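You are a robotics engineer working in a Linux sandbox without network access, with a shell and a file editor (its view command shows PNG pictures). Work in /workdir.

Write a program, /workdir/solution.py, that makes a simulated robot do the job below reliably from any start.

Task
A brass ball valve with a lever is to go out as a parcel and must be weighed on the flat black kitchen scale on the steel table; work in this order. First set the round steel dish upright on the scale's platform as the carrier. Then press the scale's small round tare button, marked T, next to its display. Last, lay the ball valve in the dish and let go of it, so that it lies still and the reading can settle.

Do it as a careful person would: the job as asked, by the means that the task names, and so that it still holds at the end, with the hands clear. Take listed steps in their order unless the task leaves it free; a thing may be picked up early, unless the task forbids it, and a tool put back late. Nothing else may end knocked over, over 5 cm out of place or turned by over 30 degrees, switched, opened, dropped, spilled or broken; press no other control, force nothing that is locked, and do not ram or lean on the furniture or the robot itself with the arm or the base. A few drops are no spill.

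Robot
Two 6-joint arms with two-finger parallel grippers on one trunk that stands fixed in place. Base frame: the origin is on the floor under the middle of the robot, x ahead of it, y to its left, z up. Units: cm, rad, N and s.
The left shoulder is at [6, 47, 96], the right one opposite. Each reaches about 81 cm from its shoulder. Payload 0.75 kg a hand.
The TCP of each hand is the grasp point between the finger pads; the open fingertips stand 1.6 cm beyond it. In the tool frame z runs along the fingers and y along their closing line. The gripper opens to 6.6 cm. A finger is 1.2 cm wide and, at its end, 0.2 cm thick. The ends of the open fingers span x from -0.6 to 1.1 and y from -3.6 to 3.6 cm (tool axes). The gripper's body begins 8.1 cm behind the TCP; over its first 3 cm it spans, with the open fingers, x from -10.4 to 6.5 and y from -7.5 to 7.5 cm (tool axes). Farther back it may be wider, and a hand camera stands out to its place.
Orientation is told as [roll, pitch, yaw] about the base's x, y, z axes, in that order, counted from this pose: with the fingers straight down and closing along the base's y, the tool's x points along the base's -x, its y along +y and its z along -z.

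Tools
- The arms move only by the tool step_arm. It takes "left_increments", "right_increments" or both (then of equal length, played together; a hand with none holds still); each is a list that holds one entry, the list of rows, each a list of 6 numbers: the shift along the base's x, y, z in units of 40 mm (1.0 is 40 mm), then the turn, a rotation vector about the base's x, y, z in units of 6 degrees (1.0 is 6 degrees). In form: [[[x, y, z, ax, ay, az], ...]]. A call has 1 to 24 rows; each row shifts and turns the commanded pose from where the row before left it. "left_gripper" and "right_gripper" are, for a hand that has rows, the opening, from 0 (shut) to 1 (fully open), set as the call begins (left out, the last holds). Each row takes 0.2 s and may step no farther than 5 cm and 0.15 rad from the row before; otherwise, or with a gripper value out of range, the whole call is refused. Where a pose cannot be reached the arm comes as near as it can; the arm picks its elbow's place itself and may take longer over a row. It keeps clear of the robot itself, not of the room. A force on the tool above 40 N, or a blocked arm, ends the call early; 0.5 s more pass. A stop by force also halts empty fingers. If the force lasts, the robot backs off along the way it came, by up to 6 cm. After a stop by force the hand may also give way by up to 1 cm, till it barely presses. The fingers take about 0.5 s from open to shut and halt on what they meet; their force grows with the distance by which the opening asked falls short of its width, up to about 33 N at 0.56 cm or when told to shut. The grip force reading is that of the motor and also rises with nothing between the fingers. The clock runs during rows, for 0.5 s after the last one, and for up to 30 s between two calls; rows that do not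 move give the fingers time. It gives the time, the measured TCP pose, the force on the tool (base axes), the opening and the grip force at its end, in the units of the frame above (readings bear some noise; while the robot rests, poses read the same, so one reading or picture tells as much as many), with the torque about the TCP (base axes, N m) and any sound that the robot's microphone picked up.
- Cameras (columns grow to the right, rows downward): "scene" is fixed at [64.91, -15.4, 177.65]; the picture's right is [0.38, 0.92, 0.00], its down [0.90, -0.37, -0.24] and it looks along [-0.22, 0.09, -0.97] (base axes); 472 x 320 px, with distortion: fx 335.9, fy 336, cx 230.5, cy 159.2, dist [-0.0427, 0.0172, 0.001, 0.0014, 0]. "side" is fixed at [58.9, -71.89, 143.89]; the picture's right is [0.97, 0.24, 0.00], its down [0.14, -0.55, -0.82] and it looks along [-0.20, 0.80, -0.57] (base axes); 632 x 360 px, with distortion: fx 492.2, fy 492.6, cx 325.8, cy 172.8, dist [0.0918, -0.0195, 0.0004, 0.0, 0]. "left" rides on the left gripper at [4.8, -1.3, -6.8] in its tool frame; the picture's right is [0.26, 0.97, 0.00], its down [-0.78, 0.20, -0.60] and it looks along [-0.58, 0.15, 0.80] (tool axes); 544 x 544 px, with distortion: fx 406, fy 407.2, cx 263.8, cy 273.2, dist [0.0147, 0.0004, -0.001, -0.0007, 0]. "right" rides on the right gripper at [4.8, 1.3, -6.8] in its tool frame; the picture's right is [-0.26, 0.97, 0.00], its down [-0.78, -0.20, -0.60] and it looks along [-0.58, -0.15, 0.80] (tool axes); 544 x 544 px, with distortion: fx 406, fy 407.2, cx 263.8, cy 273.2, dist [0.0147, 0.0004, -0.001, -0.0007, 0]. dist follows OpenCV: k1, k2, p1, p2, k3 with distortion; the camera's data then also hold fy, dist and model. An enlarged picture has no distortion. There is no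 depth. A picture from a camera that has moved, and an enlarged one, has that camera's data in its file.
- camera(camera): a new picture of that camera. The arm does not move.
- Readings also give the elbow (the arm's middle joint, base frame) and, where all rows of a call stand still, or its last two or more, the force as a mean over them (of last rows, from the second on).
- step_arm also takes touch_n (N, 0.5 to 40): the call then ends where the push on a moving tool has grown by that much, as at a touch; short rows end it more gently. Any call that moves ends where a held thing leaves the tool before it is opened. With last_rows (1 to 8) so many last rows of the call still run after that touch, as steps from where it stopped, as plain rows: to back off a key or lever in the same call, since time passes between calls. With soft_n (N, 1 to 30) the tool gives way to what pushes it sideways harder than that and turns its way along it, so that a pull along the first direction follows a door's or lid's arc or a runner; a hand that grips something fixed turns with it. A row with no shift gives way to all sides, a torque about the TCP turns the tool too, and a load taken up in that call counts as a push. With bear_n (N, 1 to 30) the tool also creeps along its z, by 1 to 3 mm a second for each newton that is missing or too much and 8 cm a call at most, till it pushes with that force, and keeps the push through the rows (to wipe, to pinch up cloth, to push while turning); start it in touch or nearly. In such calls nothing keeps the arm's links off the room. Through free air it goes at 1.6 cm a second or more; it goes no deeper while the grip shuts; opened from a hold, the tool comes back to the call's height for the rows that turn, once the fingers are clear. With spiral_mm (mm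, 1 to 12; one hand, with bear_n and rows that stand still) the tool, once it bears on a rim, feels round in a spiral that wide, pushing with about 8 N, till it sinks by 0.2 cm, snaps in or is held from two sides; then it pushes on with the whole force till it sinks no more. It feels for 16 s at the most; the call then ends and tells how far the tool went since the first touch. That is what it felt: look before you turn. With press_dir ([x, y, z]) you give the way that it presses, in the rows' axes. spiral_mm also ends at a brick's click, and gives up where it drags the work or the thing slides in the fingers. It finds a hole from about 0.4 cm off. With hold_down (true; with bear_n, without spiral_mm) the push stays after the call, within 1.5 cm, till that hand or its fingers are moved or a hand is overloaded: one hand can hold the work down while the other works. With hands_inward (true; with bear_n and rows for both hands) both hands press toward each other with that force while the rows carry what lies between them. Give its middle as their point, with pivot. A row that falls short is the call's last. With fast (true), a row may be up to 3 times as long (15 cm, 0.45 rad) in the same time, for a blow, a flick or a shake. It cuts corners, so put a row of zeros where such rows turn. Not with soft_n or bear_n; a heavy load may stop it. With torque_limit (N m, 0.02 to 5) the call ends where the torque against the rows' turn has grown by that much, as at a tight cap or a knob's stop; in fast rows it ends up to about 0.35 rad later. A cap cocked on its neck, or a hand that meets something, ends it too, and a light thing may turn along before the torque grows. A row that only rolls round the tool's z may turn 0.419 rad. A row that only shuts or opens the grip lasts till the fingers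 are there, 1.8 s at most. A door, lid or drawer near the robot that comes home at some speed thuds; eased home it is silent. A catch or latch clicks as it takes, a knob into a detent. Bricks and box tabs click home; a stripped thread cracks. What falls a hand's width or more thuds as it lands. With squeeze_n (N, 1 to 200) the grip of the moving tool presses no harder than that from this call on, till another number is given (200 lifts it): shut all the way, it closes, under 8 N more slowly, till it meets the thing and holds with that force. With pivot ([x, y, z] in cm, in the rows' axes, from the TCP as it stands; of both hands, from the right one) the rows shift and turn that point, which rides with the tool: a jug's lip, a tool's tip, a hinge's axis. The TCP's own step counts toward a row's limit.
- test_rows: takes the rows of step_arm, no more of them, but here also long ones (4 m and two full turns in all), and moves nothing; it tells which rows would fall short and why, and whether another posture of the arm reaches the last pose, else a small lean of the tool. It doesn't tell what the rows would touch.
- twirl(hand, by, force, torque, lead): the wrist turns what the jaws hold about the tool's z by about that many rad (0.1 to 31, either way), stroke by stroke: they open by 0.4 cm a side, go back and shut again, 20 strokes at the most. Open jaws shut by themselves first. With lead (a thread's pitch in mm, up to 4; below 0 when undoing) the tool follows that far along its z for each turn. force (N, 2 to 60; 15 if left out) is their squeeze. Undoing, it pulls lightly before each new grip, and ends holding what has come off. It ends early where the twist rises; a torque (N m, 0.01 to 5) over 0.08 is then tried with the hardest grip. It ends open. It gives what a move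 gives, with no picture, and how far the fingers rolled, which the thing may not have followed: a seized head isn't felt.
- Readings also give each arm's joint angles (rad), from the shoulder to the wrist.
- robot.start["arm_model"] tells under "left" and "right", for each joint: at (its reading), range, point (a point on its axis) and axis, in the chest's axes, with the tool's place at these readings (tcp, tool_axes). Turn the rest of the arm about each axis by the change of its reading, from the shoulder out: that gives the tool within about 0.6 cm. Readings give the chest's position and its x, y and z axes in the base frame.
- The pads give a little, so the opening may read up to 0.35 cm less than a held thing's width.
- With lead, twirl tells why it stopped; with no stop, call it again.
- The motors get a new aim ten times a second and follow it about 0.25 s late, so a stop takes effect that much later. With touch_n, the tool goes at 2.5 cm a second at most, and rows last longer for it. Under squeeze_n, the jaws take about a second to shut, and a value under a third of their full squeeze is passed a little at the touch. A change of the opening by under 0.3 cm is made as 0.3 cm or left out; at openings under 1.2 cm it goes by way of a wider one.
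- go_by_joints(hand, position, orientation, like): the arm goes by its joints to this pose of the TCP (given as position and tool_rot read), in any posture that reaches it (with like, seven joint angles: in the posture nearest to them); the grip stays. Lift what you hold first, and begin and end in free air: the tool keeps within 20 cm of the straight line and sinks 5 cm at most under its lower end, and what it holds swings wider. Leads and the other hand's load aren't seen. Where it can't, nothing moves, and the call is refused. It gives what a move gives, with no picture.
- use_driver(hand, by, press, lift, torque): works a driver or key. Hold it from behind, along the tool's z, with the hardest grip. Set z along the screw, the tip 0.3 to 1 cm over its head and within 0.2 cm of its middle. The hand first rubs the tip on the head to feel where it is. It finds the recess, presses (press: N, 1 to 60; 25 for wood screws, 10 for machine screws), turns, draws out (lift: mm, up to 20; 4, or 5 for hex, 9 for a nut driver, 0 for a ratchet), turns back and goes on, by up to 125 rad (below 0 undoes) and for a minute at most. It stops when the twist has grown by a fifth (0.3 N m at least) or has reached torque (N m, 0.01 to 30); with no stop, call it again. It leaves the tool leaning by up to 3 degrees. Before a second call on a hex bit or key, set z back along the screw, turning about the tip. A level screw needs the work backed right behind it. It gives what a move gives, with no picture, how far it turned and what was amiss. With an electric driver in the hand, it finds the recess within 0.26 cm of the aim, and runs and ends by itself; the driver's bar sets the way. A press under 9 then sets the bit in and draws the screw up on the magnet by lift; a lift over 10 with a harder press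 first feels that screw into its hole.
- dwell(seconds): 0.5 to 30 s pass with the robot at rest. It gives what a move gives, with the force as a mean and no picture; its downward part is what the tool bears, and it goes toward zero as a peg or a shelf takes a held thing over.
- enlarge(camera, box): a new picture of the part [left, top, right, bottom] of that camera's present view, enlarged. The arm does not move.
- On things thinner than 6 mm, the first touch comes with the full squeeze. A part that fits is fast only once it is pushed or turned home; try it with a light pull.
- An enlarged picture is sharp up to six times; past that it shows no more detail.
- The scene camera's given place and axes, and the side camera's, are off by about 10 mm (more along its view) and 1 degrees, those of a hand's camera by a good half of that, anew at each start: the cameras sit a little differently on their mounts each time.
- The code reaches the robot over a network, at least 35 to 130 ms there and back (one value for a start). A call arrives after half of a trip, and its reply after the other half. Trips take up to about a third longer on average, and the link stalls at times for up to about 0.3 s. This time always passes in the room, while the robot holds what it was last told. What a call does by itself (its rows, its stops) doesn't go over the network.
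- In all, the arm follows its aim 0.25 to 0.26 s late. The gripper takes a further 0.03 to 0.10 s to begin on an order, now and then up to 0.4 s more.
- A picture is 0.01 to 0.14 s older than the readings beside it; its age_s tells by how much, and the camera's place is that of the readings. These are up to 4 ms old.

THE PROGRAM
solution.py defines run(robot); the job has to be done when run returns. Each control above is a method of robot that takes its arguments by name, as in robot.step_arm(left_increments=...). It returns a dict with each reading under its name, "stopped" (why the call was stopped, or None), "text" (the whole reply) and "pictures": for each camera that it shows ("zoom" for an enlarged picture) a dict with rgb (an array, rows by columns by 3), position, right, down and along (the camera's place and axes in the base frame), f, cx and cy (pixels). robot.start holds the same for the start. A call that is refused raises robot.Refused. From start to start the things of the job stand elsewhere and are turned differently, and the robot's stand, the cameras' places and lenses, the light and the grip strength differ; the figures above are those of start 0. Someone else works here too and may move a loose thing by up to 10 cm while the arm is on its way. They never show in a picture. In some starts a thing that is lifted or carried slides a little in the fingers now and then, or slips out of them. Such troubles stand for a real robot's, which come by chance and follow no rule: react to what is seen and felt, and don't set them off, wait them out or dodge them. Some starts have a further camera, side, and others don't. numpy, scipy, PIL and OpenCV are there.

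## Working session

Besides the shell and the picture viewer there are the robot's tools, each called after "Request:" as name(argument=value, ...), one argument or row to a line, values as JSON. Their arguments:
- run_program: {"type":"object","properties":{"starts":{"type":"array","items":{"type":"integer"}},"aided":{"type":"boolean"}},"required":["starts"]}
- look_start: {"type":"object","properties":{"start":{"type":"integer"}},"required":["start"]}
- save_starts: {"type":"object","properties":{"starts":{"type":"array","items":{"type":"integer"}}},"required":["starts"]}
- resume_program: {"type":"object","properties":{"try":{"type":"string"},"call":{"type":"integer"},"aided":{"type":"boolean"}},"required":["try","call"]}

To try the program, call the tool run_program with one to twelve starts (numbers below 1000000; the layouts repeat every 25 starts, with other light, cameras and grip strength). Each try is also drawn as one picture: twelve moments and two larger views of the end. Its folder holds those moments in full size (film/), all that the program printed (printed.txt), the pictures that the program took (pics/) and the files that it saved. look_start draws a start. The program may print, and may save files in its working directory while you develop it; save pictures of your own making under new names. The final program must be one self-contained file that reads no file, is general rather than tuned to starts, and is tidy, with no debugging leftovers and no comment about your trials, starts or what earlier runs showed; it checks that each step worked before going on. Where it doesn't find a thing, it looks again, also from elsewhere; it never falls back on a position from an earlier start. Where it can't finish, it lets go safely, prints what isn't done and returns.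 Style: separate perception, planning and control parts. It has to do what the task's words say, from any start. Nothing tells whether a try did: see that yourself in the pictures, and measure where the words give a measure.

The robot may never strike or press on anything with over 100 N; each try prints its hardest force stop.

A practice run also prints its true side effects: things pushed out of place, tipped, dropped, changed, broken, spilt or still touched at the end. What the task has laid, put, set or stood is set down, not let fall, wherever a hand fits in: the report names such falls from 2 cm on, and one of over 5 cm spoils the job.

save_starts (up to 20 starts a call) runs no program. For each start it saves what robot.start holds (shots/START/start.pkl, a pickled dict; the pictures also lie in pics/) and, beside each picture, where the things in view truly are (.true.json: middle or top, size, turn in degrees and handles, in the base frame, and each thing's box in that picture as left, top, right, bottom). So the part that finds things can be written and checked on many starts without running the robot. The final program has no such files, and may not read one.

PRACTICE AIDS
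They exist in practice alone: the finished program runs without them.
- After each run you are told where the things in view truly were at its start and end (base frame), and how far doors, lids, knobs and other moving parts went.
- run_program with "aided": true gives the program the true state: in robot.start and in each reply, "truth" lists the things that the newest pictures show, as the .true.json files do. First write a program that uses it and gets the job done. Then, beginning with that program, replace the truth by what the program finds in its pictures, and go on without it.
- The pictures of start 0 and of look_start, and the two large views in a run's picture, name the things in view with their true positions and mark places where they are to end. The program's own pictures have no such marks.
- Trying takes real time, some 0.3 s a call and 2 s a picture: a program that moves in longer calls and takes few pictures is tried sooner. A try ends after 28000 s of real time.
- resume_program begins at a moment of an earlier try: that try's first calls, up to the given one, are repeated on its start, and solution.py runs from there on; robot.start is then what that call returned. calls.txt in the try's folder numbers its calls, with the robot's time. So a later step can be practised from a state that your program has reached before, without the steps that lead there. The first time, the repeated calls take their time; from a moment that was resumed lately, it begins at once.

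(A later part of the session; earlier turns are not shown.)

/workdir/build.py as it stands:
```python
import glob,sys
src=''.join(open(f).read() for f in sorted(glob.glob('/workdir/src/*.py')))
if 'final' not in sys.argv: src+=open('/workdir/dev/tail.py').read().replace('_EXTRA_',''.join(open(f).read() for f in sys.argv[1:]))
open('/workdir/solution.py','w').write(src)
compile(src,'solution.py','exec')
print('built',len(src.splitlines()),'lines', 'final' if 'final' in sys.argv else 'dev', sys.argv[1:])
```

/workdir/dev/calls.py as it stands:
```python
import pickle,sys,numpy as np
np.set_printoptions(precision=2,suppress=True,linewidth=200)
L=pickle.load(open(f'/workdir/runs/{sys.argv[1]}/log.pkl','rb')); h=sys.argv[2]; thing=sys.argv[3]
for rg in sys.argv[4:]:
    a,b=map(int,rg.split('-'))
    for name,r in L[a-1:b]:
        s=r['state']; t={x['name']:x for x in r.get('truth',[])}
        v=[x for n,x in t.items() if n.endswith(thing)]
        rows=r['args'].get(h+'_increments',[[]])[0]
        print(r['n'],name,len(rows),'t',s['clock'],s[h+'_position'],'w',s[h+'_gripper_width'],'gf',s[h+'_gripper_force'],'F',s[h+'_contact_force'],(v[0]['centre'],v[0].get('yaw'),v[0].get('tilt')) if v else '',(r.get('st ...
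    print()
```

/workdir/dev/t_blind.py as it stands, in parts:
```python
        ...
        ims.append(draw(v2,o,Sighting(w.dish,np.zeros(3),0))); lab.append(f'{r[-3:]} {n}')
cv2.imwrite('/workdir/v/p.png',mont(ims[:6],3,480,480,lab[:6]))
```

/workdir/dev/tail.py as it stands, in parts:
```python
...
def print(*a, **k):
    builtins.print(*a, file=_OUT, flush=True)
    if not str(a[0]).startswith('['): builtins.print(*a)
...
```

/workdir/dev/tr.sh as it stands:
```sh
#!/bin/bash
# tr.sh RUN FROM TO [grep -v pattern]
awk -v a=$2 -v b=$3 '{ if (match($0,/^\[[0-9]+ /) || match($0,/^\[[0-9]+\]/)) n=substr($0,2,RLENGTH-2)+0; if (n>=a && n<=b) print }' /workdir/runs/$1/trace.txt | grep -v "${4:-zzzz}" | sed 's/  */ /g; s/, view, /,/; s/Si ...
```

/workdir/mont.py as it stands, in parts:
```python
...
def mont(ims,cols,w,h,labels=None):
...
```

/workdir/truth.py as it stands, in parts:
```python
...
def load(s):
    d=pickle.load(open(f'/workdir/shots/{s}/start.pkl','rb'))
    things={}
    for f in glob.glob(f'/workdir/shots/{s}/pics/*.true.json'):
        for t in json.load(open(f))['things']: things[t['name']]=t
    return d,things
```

```bash
cd /workdir && ls runs/017_start211/pics | tr '\n' ' '; echo; head -5 runs/017_start211/calls.txt | cut -c1-200; cat mont.py; cat > dev/displays.py <<'E'
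import sys,glob,os,cv2,numpy as np
rows=[]
for r in sys.argv[1:]:
    z=sorted(glob.glob(f'/workdir/runs/{r}/pics/*zoom*.png'))
    ims=[]
    for p in ([z[0],z[-1]] if z else []):
        im=cv2.imread(p); h,w=im.shape[:2]
        im=cv2.resize(im,(213,144),interpolation=cv2.INTER_AREA)
        cv2.putText(im,r[9:]+' #'+os.path.basename(p)[:3],(2,12),0,.42,(0,255,255),1); ims.append(im)
    rows.append(np.hstack(ims) if ims else np.zeros((144,426,3),np.uint8))
while len(rows)%3: rows.append(0*rows[0])
cv2.imwrite('/workdir/v/p.png',np.vstack([np.hstack(rows[i:i+3]) for i in range(0,len(rows),3)]))
E
python dev/displays.py $(cd runs; ls -d 017_*)
```

```text
000_left.json 000_left.png 000_right.json 000_right.png 000_scene.json 000_scene.png 000_side.json 000_side.png 004_scene.json 004_scene.png 005_left.json 005_left.png 007_right.json 007_right.png 009_left.json 009_left.png 013_right.json 013_right.png 016_scene.json 016_scene.png 017_side.json 017_side.png 018_scene.json 018_scene.png 019_left.json 019_left.png 020_right.json 020_right.png 023_right.json 023_right.png 027_right.json 027_right.png 029_right.json 029_right.png 050_scene.json 050_scene.png 052_left.json 052_left.png 058_left.json 058_left.png 060_left.json 060_left.png 067_left.json 067_left.png 087_scene.json 087_scene.png 089_left.json 089_left.png 095_left.json 095_left.png 097_left.json 097_left.png 103_left.json 103_left.png 120_scene.json 120_scene.png 122_left.json 122_left.png 125_left.json 125_left.png 126_scene.json 126_scene.png 134_zoom.json 134_zoom.png 135_scene.json 135_scene.png 137_right.json 137_right.png 140_right.json 140_right.png 142_right.json 142_right.png 163_scene.json 163_scene.png 165_left.json 165_left.png 168_left.json 168_left.png 171_left.json 171_left.png 176_left.json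 176_left.png 197_scene.json 197_scene.png 199_zoom.json 199_zoom.png 
1 3.0 s step_arm
2 5.1 s step_arm
3 5.2 s camera
4 11.8 s camera
5 12.4 s camera
import sys,cv2,numpy as np
def mont(ims,cols,w,h,labels=None):
    rows=(len(ims)+cols-1)//cols
    M=np.zeros((rows*h,cols*w,3),np.uint8)
    for i,im in enumerate(ims):
        s=min(w/im.shape[1],h/im.shape[0])
        r=cv2.resize(im,(int(im.shape[1]*s),int(im.shape[0]*s)),interpolation=cv2.INTER_AREA if s<1 else cv2.INTER_CUBIC)
        if labels: cv2.putText(r,str(labels[i]),(4,18),0,0.6,(0,255,0),2)
        M[(i//cols)*h:(i//cols)*h+r.shape[0],(i%cols)*w:(i%cols)*w+r.shape[1]]=r
    return M
if __name__=='__main__':
    for k,(a,b) in enumerate([(0,12),(12,25)]):
        ims=[cv2.imread(f'shots/{s}/pics/000_scene.png') for s in range(a,b)]
        cv2.imwrite(f'v/scene{k}.png',mont(ims,4,472,340,list(range(a,b))))
```

View /workdir/v/p.png

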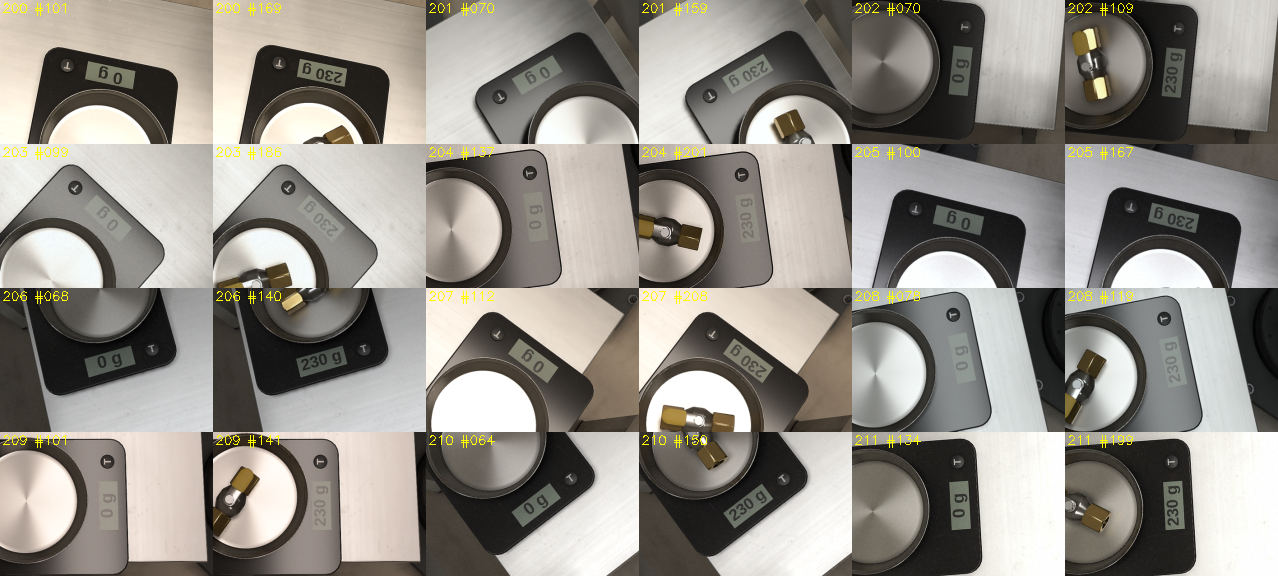

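View /workdir/runs/017_start201/film.png

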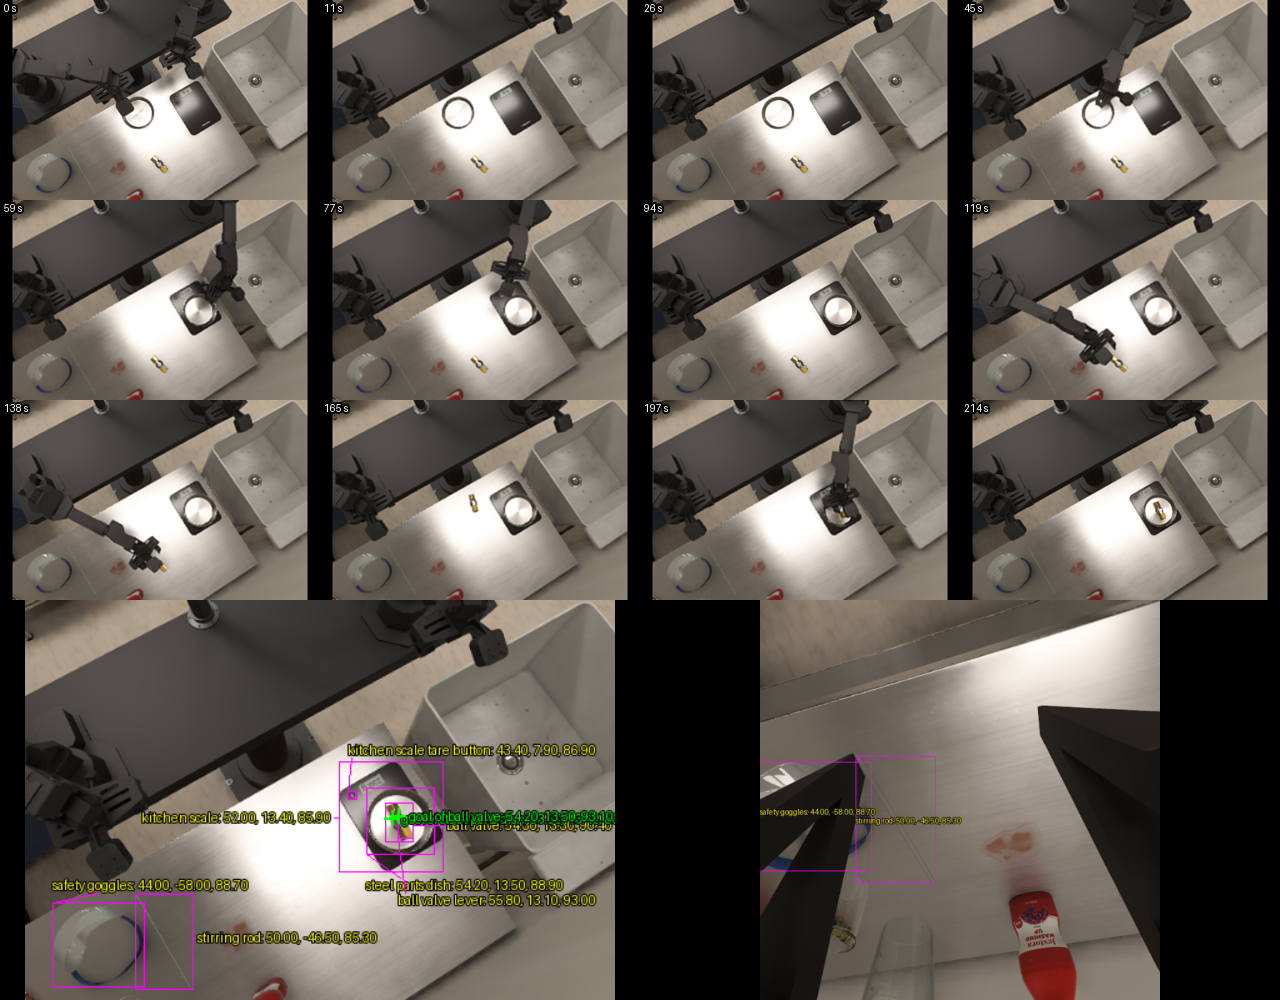

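```bash
cd /workdir && python - <<'E'
import cv2,glob,os
from mont import mont
P=['017_start211/pics/060_left.png','017_start211/pics/067_left.png','017_start211/pics/103_left.png']
for r in ('206','209'):
    print(r,[os.path.basename(p)[:-4] for p in sorted(glob.glob(f'runs/017_start{r}/pics/*.png'))])
for r in ('204','207'):
    print(r,[os.path.basename(p)[:-4] for p in sorted(glob.glob(f'runs/017_start{r}/pics/*scene.png'))])
cv2.imwrite('v/p.png',mont([cv2.imread('runs/'+p) for p in P],3,420,420,[p[9:] for p in P]))
E
```

```text
206 ['000_left', '000_right', '000_scene', '000_side', '004_scene', '005_left', '007_right', '009_left', '013_right', '016_scene', '017_side', '018_scene', '019_left', '020_right', '023_left', '027_left', '029_left', '036_left', '037_scene', '051_scene', '053_left', '057_left', '068_zoom', '069_scene', '072_right', '074_right', '077_right', '079_right', '104_scene', '106_left', '109_left', '111_left', '117_left', '138_scene', '140_zoom']
209 ['000_left', '000_right', '000_scene', '000_side', '004_scene', '005_left', '007_right', '009_left', '013_right', '016_scene', '017_side', '018_scene', '019_left', '020_right', '023_right', '027_right', '029_right', '053_scene', '055_left', '061_left', '063_left', '070_left', '084_scene', '086_left', '090_left', '091_scene', '101_zoom', '102_scene', '104_right', '107_right', '109_right', '111_right', '119_right', '139_scene', '141_zoom']
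204 ['000_scene', '004_scene', '016_scene', '018_scene', '030_scene', '057_scene', '073_scene', '088_scene', '120_scene', '138_scene', '167_scene', '199_scene']
207 ['000_scene', '004_scene', '015_scene', '017_scene', '030_scene', '063_scene', '080_scene', '096_scene', '113_scene', '128_scene', '143_scene', '174_scene', '206_scene']
```

View /workdir/v/p.png

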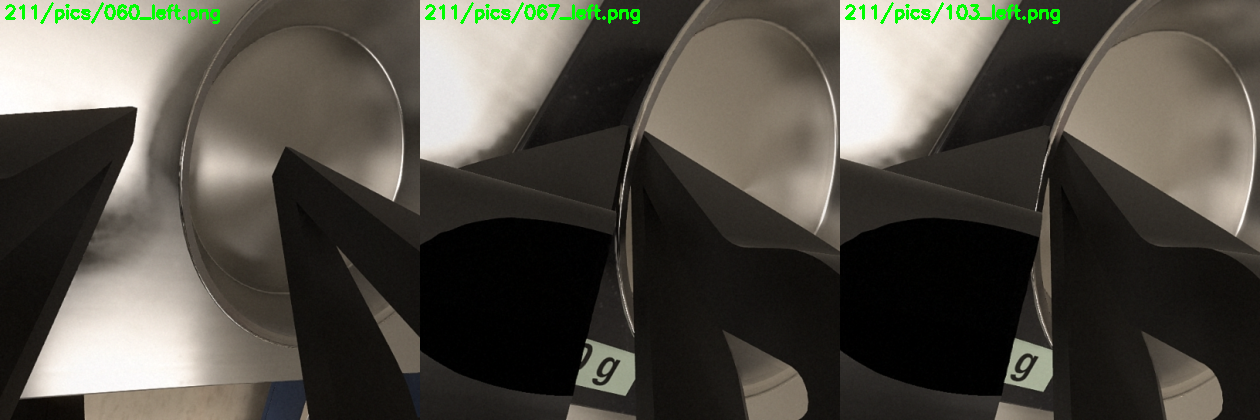

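```bash
cd /workdir && python - <<'E'
import cv2,glob,os,json,numpy as np
from mont import mont
def crop(r,f,p,rad=17):
    im=cv2.imread(f'runs/017_start{r}/pics/{f}_scene.png'); j=json.load(open(f'runs/017_start{r}/pics/000_scene.json'))
    R=np.array([j[k] for k in ('right','down','along')]); q=R@(np.array(p)-j['position']); u=np.array([j['cx'],j['cy']])+j['f']*q[:2]/q[2]; s=rad*j['f']/q[2]
    M=np.array([[1,0,s-u[0]],[0,1,s-u[1]]])*(105/s)
    return cv2.warpAffine(im,M,(210,210),flags=cv2.INTER_CUBIC)
ims=[];lab=[]
for r,fs,p,rad in ((206,('051','069','138'),(52,15.6,87),17),(209,('084','102','139'),(52,8,87),17),(204,('018','030','057'),(42,-16,87),24),(207,('017','030','063'),(43,-12,87),24)):
    for f in fs: ims.append(crop(r,f,p,rad)); lab.append(f'{r} {f}')
cv2.imwrite('v/p.png',mont(ims,6,210,210,lab))
E
```

```text
(no output)
```

View /workdir/v/p.png

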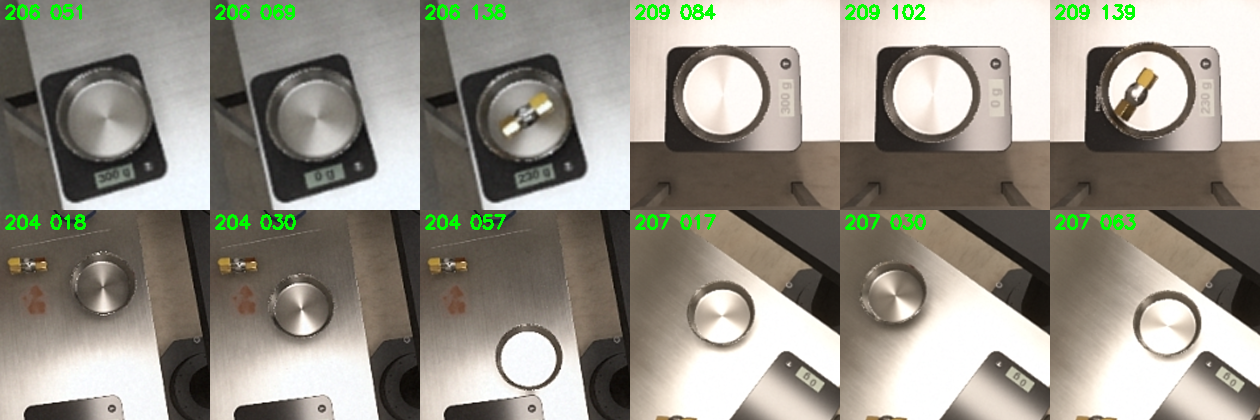

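```bash
cd /workdir && cp solution.py dev/final_run017.py && cp -r src src_run017
python build.py
```

```text
built 1819 lines dev []
```

Request:
run_program(
  starts=[209,206,211],
  aided=true,
)

```text
start 209: the program ran to its end; ended at 199 s after 115 calls; force stops 0; side effects: none; picture: runs/018_start209/film.png
truly, at the start (base frame, cm): steel parts dish middle [49.0, -17.3, 87.1], turned -138.0 degrees; kitchen scale pan top [53.8, 8.0, 86.8], turned -90.0 degrees; kitchen scale tare button middle [43.4, 2.5, 86.9], slid to -0.0 (shut 0.0, open 0.2); ball valve middle [71.2, -18.6, 87.2], turned -136.0 degrees; kitchen scale middle [52.0, 8.0, 85.9], turned -90.0 degrees
truly, at the end (base frame, cm): steel parts dish middle [52.8, 6.7, 88.9], turned -114.0 degrees; kitchen scale pan top [53.8, 8.0, 86.8], turned -90.0 degrees; kitchen scale tare button middle [43.4, 2.5, 86.9], slid to -0.0 (shut 0.0, open 0.2); ball valve middle [54.8, 7.1, 90.4], turned -127.0 degrees; stirring rod middle [50.0, -56.5, 85.3], turned 4.0 degrees; ball valve lever middle [53.9, 5.9, 93.0], turned to 0.0 degrees (shut 90.0, open 0.0); kitchen scale middle [52.0, 8.0, 85.9], turned -90.0 degrees; safety goggles middle [44.0, -68.0, 88.7], turned -70.0 degrees
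truly, parts that move: kitchen scale tare button slides from 0 (shut) to 2 (open) mm: -0 at the start, -0 to 1 on the way, -0 at the end; ball valve lever turns from 90 (shut) to 0 (open) degrees: 0 at the start, 0 to 0 on the way, 0 at the end
   !! heard 76 click
Done: the valve lies in the dish on the tared scale.
calls 115 clock 199.4 stops 0

start 206: the program ran to its end; ended at 206 s after 118 calls; force stops 0; side effects: none; picture: runs/018_start206/film.png
truly, at the start (base frame, cm): steel parts dish middle [48.3, -4.9, 87.1], turned 131.0 degrees; kitchen scale pan top [53.8, 15.6, 86.8], turned -90.0 degrees; kitchen scale tare button middle [43.4, 10.1, 86.9], slid to -0.0 (shut 0.0, open 0.2); ball valve middle [66.3, -13.3, 87.2], turned -120.0 degrees; kitchen scale middle [52.0, 15.6, 85.9], turned -90.0 degrees; ball valve lever middle [65.6, -14.6, 89.8], turned to 0.0 degrees (shut 90.0, open 0.0)
truly, at the end (base frame, cm): steel parts dish middle [52.9, 14.1, 88.9], turned 120.0 degrees; kitchen scale pan top [53.8, 15.6, 86.8], turned -90.0 degrees; kitchen scale tare button middle [43.4, 10.1, 86.9], slid to -0.0 (shut 0.0, open 0.2); ball valve middle [52.0, 12.8, 90.4], turned -105.0 degrees; stirring rod middle [50.0, -46.5, 85.3], turned 4.0 degrees; ball valve lever middle [51.6, 11.3, 93.0], turned to 0.0 degrees (shut 90.0, open 0.0); safety goggles middle [44.0, -58.0, 88.7], turned -70.0 degrees; kitchen scale middle [52.0, 15.6, 85.9], turned -90.0 degrees
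truly, parts that move: kitchen scale tare button slides from 0 (shut) to 2 (open) mm: -0 at the start, -0 to 0.8 on the way, -0 at the end; ball valve lever turns from 90 (shut) to 0 (open) degrees: 0 at the start, 0 to 0 on the way, 0 at the end
   !! heard 47 click
Setback: the valve is not where it was seen
Done: the valve lies in the dish on the tared scale.
calls 118 clock 205.7 stops 0

start 211: the program ran to its end; ended at 339 s after 179 calls; force stops 0; side effects: none; picture: runs/018_start211/film.png
truly, at the start (base frame, cm): steel parts dish middle [42.5, -14.9, 87.1], turned -161.0 degrees; kitchen scale pan top [64.8, 8.0, 86.8], turned -90.0 degrees; kitchen scale tare button middle [54.4, 2.5, 86.9], slid to -0.0 (shut 0.0, open 0.2); ball valve middle [60.3, -15.5, 87.2], turned 102.0 degrees; ball valve lever middle [60.0, -14.0, 89.8], turned to 0.0 degrees (shut 90.0, open 0.0); stirring rod middle [50.0, -46.5, 85.3], turned 4.0 degrees; safety goggles middle [44.0, -58.0, 88.7], turned -70.0 degrees; kitchen scale middle [63.0, 8.0, 85.9], turned -90.0 degrees
truly, at the end (base frame, cm): steel parts dish middle [65.3, 8.2, 88.9], turned -163.0 degrees; kitchen scale pan top [64.8, 8.0, 86.8], turned -90.0 degrees; kitchen scale tare button middle [54.4, 2.5, 86.9], slid to -0.0 (shut 0.0, open 0.2); ball valve middle [66.5, 7.5, 90.4], turned -31.0 degrees; stirring rod middle [50.0, -46.5, 85.3], turned 4.0 degrees; safety goggles middle [44.0, -58.0, 88.7], turned -70.0 degrees
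truly, parts that move: kitchen scale tare button slides from 0 (shut) to 2 (open) mm: -0 at the start, -0 to 2 on the way, -0 at the end; ball valve lever turns from 90 (shut) to 0 (open) degrees: 0 at the start, 0 to 0 on the way, 0 at the end
Setback: the dish is not where it was seen
Setback: the scale is not where it was seen
   !! heard 117 click
Done: the valve lies in the dish on the tared scale.
calls 179 clock 339.1 stops 0
```

```bash
cd /workdir && W=220 dev/tr.sh 018_start209 92 115 "note_bottle\|sight(scale\|sight(dish"; python dev/calls.py 018_start209 right dish 94-112 | cut -c1-140; echo; W=220 dev/tr.sh 018_start206 14 42 "note_bottle\|sight(valve"; python dev/calls.py 018_start206 left dish 22-36 | cut -c1-140
```

```text
[92] move(1..[ 68.83 -21.29 90.14] yaw -137 tilt 49, 0.70) -> None right err [-0.14 0.06 -0.2 ] F [1.1, -0.7, -11.5] w 2.56| true [71.1, -18.5, 89.6] yaw -136.0 tilt 1
[92] > put(right, Grip(valve at [ 3.24 -0. 0.58] lean 49 askew 0 open 6.6), [55.29 7.69 89.96] yaw -140, True)
[94] move(2..[52.81 5.61 95.19] yaw -140 tilt 49, 1.60, 0.70) -> None right err [ 0.03 -0.13 0.2 ] F [-17.4, -22.5, -4.7] w 2.56| true [55.6, 7.8, 95.0] yaw -140.0 tilt 1
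[95] follow(dish, right, 2..[55.33 7.55 94.81] yaw -140) -> [ 0.27 -0.74 0. ] yaw 0 [54.1 7.3 87.03] yaw 10| true [53.6, 7.4, 88.9] yaw -127.0
[95] > set_down(right, Grip(valve at [ 3.24 -0. 0.58] lean 49 askew 0 open 6.6), [53.08 4.87 90.54] yaw -140 tilt 49)
[108] feel_down([53.08 4.87 89.04] yaw -140 tilt 49, 0.60) -> True [53.03 4.99 90.87] yaw -140 tilt 50 F [-5.5, -8.2, 6.0] w 2.56
[110] opening right 6.6 w 6.56 | true [54.8, 7.1, 90.4] yaw -127.0
[111] move(1..[49.64 3.08 96.09] yaw -140 tilt 50, 1.00) -> None right err [-0.16 0.05 -0.14] F [9.9, 12.1, -5.1] w 6.56
[111] > survey()
[112] move(2..[ 29. -33. 110.] yaw 180, 3.00, inf) -> None right err [0.03 0.27 0.09] F [10.2, 7.5, 5.0] w 6.56
[113] sight(valve,False, None) -> ([55.01 7.89 89.96] yaw -124 score 0.87) | true [54.8, 7.1, 90.4] yaw -127.0
[115] display_is_zero() -> False 
Done: the valve lies in the dish on the tared scale.
calls 115 clock 199.4 stops 0
94 step_arm 3 t 173.4 [52.84, 5.48, 95.39] w 2.56 gf 23.3 F [-17.4, -22.5, -4.7] ([53.6, 7.4, 88.9], -127.0, 0)  
95 camera 0 t 173.4 [52.84, 5.48, 95.39] w 2.56 gf 23.3 F [-17.4, -22.5, -4.7] ([53.6, 7.4, 88.9], -127.0, 0)  
96 step_arm 2 t 174.7 [53.13, 4.93, 94.78] w 2.56 gf 23.3 F [21.0, 25.6, -3.3] ([53.6, 7.4, 88.9], -127.0, 0)  
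97 step_arm 2 t 175.8 [53.11, 4.82, 94.29] w 2.56 gf 22.6 F [4.2, 7.5, 2.2] ([53.6, 7.4, 88.9], -127.0, 0)  
98 step_arm 2 t 176.7 [53.16, 4.86, 94.26] w 2.56 gf 22.9 F [2.9, 3.7, 3.5] ([53.6, 7.4, 88.9], -127.0, 0)  
99 step_arm 2 t 177.8 [53.16, 4.79, 93.89] w 2.56 gf 23.0 F [4.4, 3.5, 5.0] ([53.6, 7.4, 88.9], -127.0, 0)  
100 step_arm 2 t 178.8 [53.15, 4.77, 93.55] w 2.56 gf 23.5 F [2.7, 2.8, 5.0] ([53.6, 7.4, 88.9], -127.0, 0)  
101 step_arm 2 t 179.7 [53.15, 4.78, 93.16] w 2.56 gf 23.4 F [2.7, 3.0, 3.7] ([53.6, 7.4, 88.9], -127.0, 0)  
102 step_arm 2 t 180.7 [53.18, 4.81, 92.75] w 2.56 gf 22.8 F [2.1, 1.6, 3.5] ([53.6, 7.4, 88.9], -127.0, 0)  
103 step_arm 2 t 181.7 [53.18, 4.79, 92.33] w 2.56 gf 22.6 F [2.9, 3.0, 3.5] ([53.6, 7.4, 88.9], -127.0, 0)  
104 step_arm 2 t 182.6 [53.2, 4.82, 92.01] w 2.56 gf 23.3 F [3.7, 3.1, 3.8] ([53.6, 7.4, 88.9], -127.0, 0)  
105 step_arm 2 t 183.6 [53.06, 4.87, 91.53] w 2.56 gf 23.0 F [2.6, 3.1, 3.4] ([53.6, 7.4, 88.9], -127.0, 0)  
106 step_arm 2 t 184.6 [52.97, 4.82, 90.95] w 2.56 gf 22.8 F [1.9, 2.7, 4.1] ([53.6, 7.4, 88.9], -127.0, 0)  
107 step_arm 2 t 185.6 [53.01, 4.89, 90.92] w 2.56 gf 22.7 F [0.4, -0.2, 4.9] ([53.6, 7.4, 88.9], -127.0, 0)  
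108 step_arm 2 t 186.5 [53.03, 4.99, 90.87] w 2.56 gf 23.3 F [-5.5, -8.2, 6.0] ([53.6, 7.4, 88.9], -127.0, 0)  
109 step_arm 1 t 187.2 [52.95, 5.05, 90.84] w 2.56 gf 23.6 F [-1.4, -4.8, -1.6] ([53.6, 7.4, 88.9], -127.0, 0)  
110 step_arm 4 t 188.8 [52.6, 5.52, 91.09] w 6.56 gf 0.1 F [-9.2, -9.3, -2.6] ([52.8, 6.7, 88.9], -114.0, 0)  
111 step_arm 9 t 191.1 [49.48, 3.13, 95.95] w 6.56 gf 0.1 F [9.9, 12.1, -5.1] ([52.8, 6.7, 88.9], -114.0, 0)  
112 step_arm 20 t 195.9 [29.03, -32.73, 110.09] w 6.56 gf 0.0 F [10.2, 7.5, 5.0] ([52.8, 6.7, 88.9], -114.0, 0)  


[14] sight(scale,False, None) -> ([51.41 14.88 86.89] yaw -0 cam [ 0. -0. 0.] score 0.97) | true [52.0, 15.6, 85.9] yaw -90.0
[14] sight(dish,False, None) -> ([47.69 -5.82 85.14] yaw 0 cam [-0. 0. 0.] score 0.89) | true [48.3, -4.9, 87.1] yaw 131.0
[16] plan_handling(dish (False,)) -> Transfer(left Grip(dish at [-4.7 5.2 3.35] lean 15 askew -0 open 4.2) to [53.21 14.87 86.89] yaw 0 final True cost 0.4) (0.4s)
[16] > inspect(left, dish)
[17] move(2..[39.1 3.33 99.7 ] yaw 128 tilt 20, 3.00, inf) -> None left err [-0.11 0.22 0.03] F [-12.0, 16.4, -3.9] w 6.60
[18] sight(dish,True, None) -> ([47.78 -5.33 85.06] yaw 0 cam [ 0.06 -0.45 -0.15] score 0.69) | true [48.3, -4.9, 87.1] yaw 131.0
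[18] plan_handling(dish (False, 'left')) -> Transfer(left Grip(dish at [-4.7 5.2 3.35] lean 15 askew -0 open 4.2) to [53.21 14.87 86.89] yaw 0 final True cost 0.3) (0.4s)
[18] > take(left, Grip(dish at [-4.7 5.2 3.35] lean 15 askew -0 open 4.2))
[19] opening left 4.2 w 4.20 
[20] move(2..[42.16 0.79 95.04] yaw -135 tilt 15, 3.00, inf) -> None left err [-0.01 0.02 0.05] F [-16.7, 20.7, -5.9] w 4.20
[21] follow(dish, left) -> [-0.2 -0.14 0. ] yaw 0 [47.57 -5.46 85.18] yaw 0| true [48.3, -4.9, 87.1] yaw 131.0
[22] move(1..[42.46 0.15 91.52] yaw -135 tilt 15, 0.80, inf) -> None left err [ 0.07 -0.06 -0.02] F [1.7, -1.0, 5.3] w 4.20
[23] follow(dish, left) -> [0.17 0.06 0. ] yaw 0 [47.74 -5.41 85.42] yaw 0| true [48.3, -4.9, 87.1] yaw 131.0
[24] move(1..[43.04 -0.21 88.77] yaw -135 tilt 15, 0.80, 0.45) -> None left err [ 0.02 -0.05 0.03] F [0.2, -1.8, 6.3] w 4.20
[25] opening left 0.0 w 0.31 | true [48.0, -5.2, 87.1] yaw 124.0
[26] move(1..[43.04 -0.21 91.27] yaw -135 tilt 19, 0.70) -> None left err [-0.09 0.1 -0.35] F [19.3, -25.0, -4.1] w 0.29| true [47.5, -5.3, 89.1] yaw 123.0 tilt 2
[26] > put(left, Grip(dish at [-4.7 5.2 3.35] lean 15 askew -0 open 4.2), [53.21 14.87 86.89] yaw 0, True)
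[27] move(2..[48.51 20.06 92.74] yaw -135 tilt 19, 1.60, 0.70) -> None left err [-0.09 0.01 0.07] F [16.9, -11.0, -3.7] w 0.23| true [52.6, 13.9, 89.0] yaw 120.0 tilt 2
[29] follow(scale, left, 2..[53.09 14.83 89.49] yaw -0) -> [0. 0. 0.] yaw 0 [51.41 14.88 86.89] yaw -0| true [52.0, 15.6, 85.9] yaw -90.0
[29] > set_down(left, Grip(dish at [-4.7 5.2 3.35] lean 15 askew -0 open 4.2), [48.51 20.06 90.24] yaw -135 tilt 19)
[32] feel_down([48.51 20.06 88.74] yaw -135 tilt 19, 0.60) -> True [48.64 20.17 92.42] yaw -135 tilt 20 F [4.2, -1.2, 12.9] w 0.23
[34] opening left 4.2 w 4.22 | true [52.9, 14.1, 88.9] yaw 120.0
[35] move(1..[47.44 21.33 98.97] yaw -135 tilt 20, 1.00) -> None left err [ 0.05 -0.07 -0.12] F [0.2, -0.8, -9.6] w 4.22
[35] > survey()
[36] move(2..[ 29. 33. 110.] yaw 180, 3.00, inf) -> None left err [ 0.04 -0.08 0.08] F [12.7, -6.1, 6.3] w 4.22
[37] opening left 6.6 w 6.60 
[38] sight(scale,False, None) -> ([51.41 14.87 86.89] yaw -0 cam [-0. 0. -0.] score 0.93) | true [52.0, 15.6, 85.9] yaw -90.0
[38] sight(dish,False, None) -> ([52.69 13.46 86.94] yaw 0 cam [-0. -0. 0.] score 0.78) | true [52.9, 14.1, 88.9] yaw 120.0
[38] > tare()
[39] move(2..[39.86 15.98 98.33] yaw 122 tilt 5, 3.00, inf) -> None left err [0. 0.17 0.22] F [-13.7, 11.2, -2.9] w 6.60
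[40] sight(scale,True, None) -> ([51.39 15.01 87. ] yaw 0 cam [-0.35 0.47 -0.85] score 0.83) | true [52.0, 15.6, 85.9] yaw -90.0
[41] opening left 0.0 w 0.00 
[42] move(2..[42.96 9.21 92.9 ] yaw 119 tilt 5, 3.00, inf) -> None left err [-0. 0.07 0.12] F [-16.5, 17.1, -3.4] w 0.00
22 step_arm 7 t 48.7 [42.53, 0.09, 91.5] w 4.2 gf 0.1 F [1.7, -1.0, 5.3] ([48.3, -4.9, 87.1], 131.0, 0)  
23 camera 0 t 48.7 [42.53, 0.09, 91.5] w 4.2 gf 0.1 F [1.7, -1.0, 5.3] ([48.3, -4.9, 87.1], 131.0, 0)  
24 step_arm 6 t 50.9 [43.06, -0.26, 88.8] w 4.2 gf 0.0 F [0.2, -1.8, 6.3] ([48.3, -4.9, 87.1], 131.0, 0)  
25 step_arm 4 t 52.7 [43.44, -0.15, 88.82] w 0.31 gf 32.2 F [6.7, -8.2, 7.8] ([48.0, -5.2, 87.1], 124.0, 0)  
26 step_arm 6 t 54.5 [42.95, -0.11, 90.92] w 0.29 gf 31.7 F [19.3, -25.0, -4.1] ([47.5, -5.3, 89.1], 123.0, 2)  
27 step_arm 18 t 58.9 [48.42, 20.07, 92.81] w 0.23 gf 31.6 F [16.9, -11.0, -3.7] ([52.6, 13.9, 89.0], 120.0, 2)  
28 camera 0 t 58.9 [48.42, 20.07, 92.81] w 0.23 gf 31.6 F [16.9, -11.0, -3.7] ([52.6, 13.9, 89.0], 120.0, 2)  
29 camera 0 t 58.9 [48.42, 20.07, 92.81] w 0.23 gf 31.6 F [16.9, -11.0, -3.7] ([52.6, 13.9, 89.0], 120.0, 2)  
30 step_arm 2 t 60.3 [48.52, 20.2, 92.74] w 0.23 gf 31.6 F [1.0, -0.6, 4.0] ([52.8, 14.1, 89.0], 120.0, 2)  
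31 step_arm 2 t 61.3 [48.56, 20.19, 92.56] w 0.23 gf 31.9 F [1.6, -0.4, 6.7] ([52.8, 14.1, 89.0], 120.0, 1)  
32 step_arm 2 t 62.2 [48.64, 20.17, 92.42] w 0.23 gf 32.3 F [4.2, -1.2, 12.9] ([52.9, 14.1, 88.9], 120.0, 0)  
33 step_arm 1 t 63.0 [48.65, 20.17, 92.46] w 0.22 gf 32.3 F [7.7, -3.1, 3.8] ([52.9, 14.1, 88.9], 120.0, 0)  
34 step_arm 4 t 64.6 [48.66, 20.15, 92.47] w 4.22 gf 0.1 F [7.4, -4.1, 0.3] ([52.9, 14.1, 88.9], 120.0, 0)  
35 step_arm 10 t 67.2 [47.49, 21.26, 98.85] w 4.22 gf 0.1 F [0.2, -0.8, -9.6] ([52.9, 14.1, 88.9], 120.0, 0)  
36 step_arm 12 t 70.3 [29.04, 32.92, 110.08] w 4.22 gf 0.1 F [12.7, -6.1, 6.3] ([52.9, 14.1, 88.9], 120.0, 0)  
```

```bash
cd /workdir && cat > dev/t_slide.py <<'E'
import pickle,glob,os,numpy as np
rows=[];n={'dish':0,'valve':0}
N={'valve':'ball valve','dish':'steel parts dish'}
for p in sorted(glob.glob('/workdir/runs/01[1-9]*/log.pkl')+glob.glob('/workdir/runs/02*/log.pkl')):
    L=pickle.load(open(p,'rb')); cur=None
    for name,x in L:
        s=x['state']; g=x.get('load'); T={t['name']:t for t in x.get('truth',[])}
        h=[h for h in ('left','right') if s[h+'_gripper_force']>12 and s[h+'_gripper_width']>.1]
        if g and h and N[g['name']] in T and name=='step_arm':
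            t=T[N[g['name']]]; rel=t['centre'][2]-s[h[0]+'_position'][2]
            if cur is None: cur=dict(run=p.split('/')[-2],name=g['name'],rel0=rel,low=0,at=x['n'],tilt=0)
            if rel-cur['rel0']<cur['low']: cur['low']=rel-cur['rel0']; cur['at']=x['n']; cur['tilt']=t.get('tilt')
        elif cur and not h:
            rows.append(cur); cur=None
for k in N:
    v=np.array([r['low'] for r in rows if r['name']==k]); print(k,len(v),np.percentile(v,[50,25,10,5,2,0]).round(2))
    print([(r['run'][:3]+'_'+r['run'][9:],r['at'],round(r['low'],1),r['tilt']) for r in rows if r['name']==k and r['low']<-0.9])
E
python dev/t_slide.py
```

```text
valve 110 [-0.05 -0.26 -0.55 -1.46 -2.35 -2.81]
[('012_105', 97, -2.3, 9), ('014_101', 113, -2.1, 8), ('014_23', 111, -2.8, 7), ('015_139', 140, -1.9, 117), ('015_139', 189, -2.4, 117), ('015_139', 271, -1.0, 117), ('016_134', 136, -2.7, 7)]
dish 97 [-0.24 -0.39 -0.68 -1.08 -1.89 -2.09]
[('011_8', 34, -1.2, 2), ('012_103', 27, -1.6, 3), ('014_23', 50, -0.9, 6), ('015_143', 27, -1.1, 3), ('016_139', 59, -1.9, 3), ('018_206', 27, -2.1, 2), ('018_211', 61, -1.9, 4)]
```

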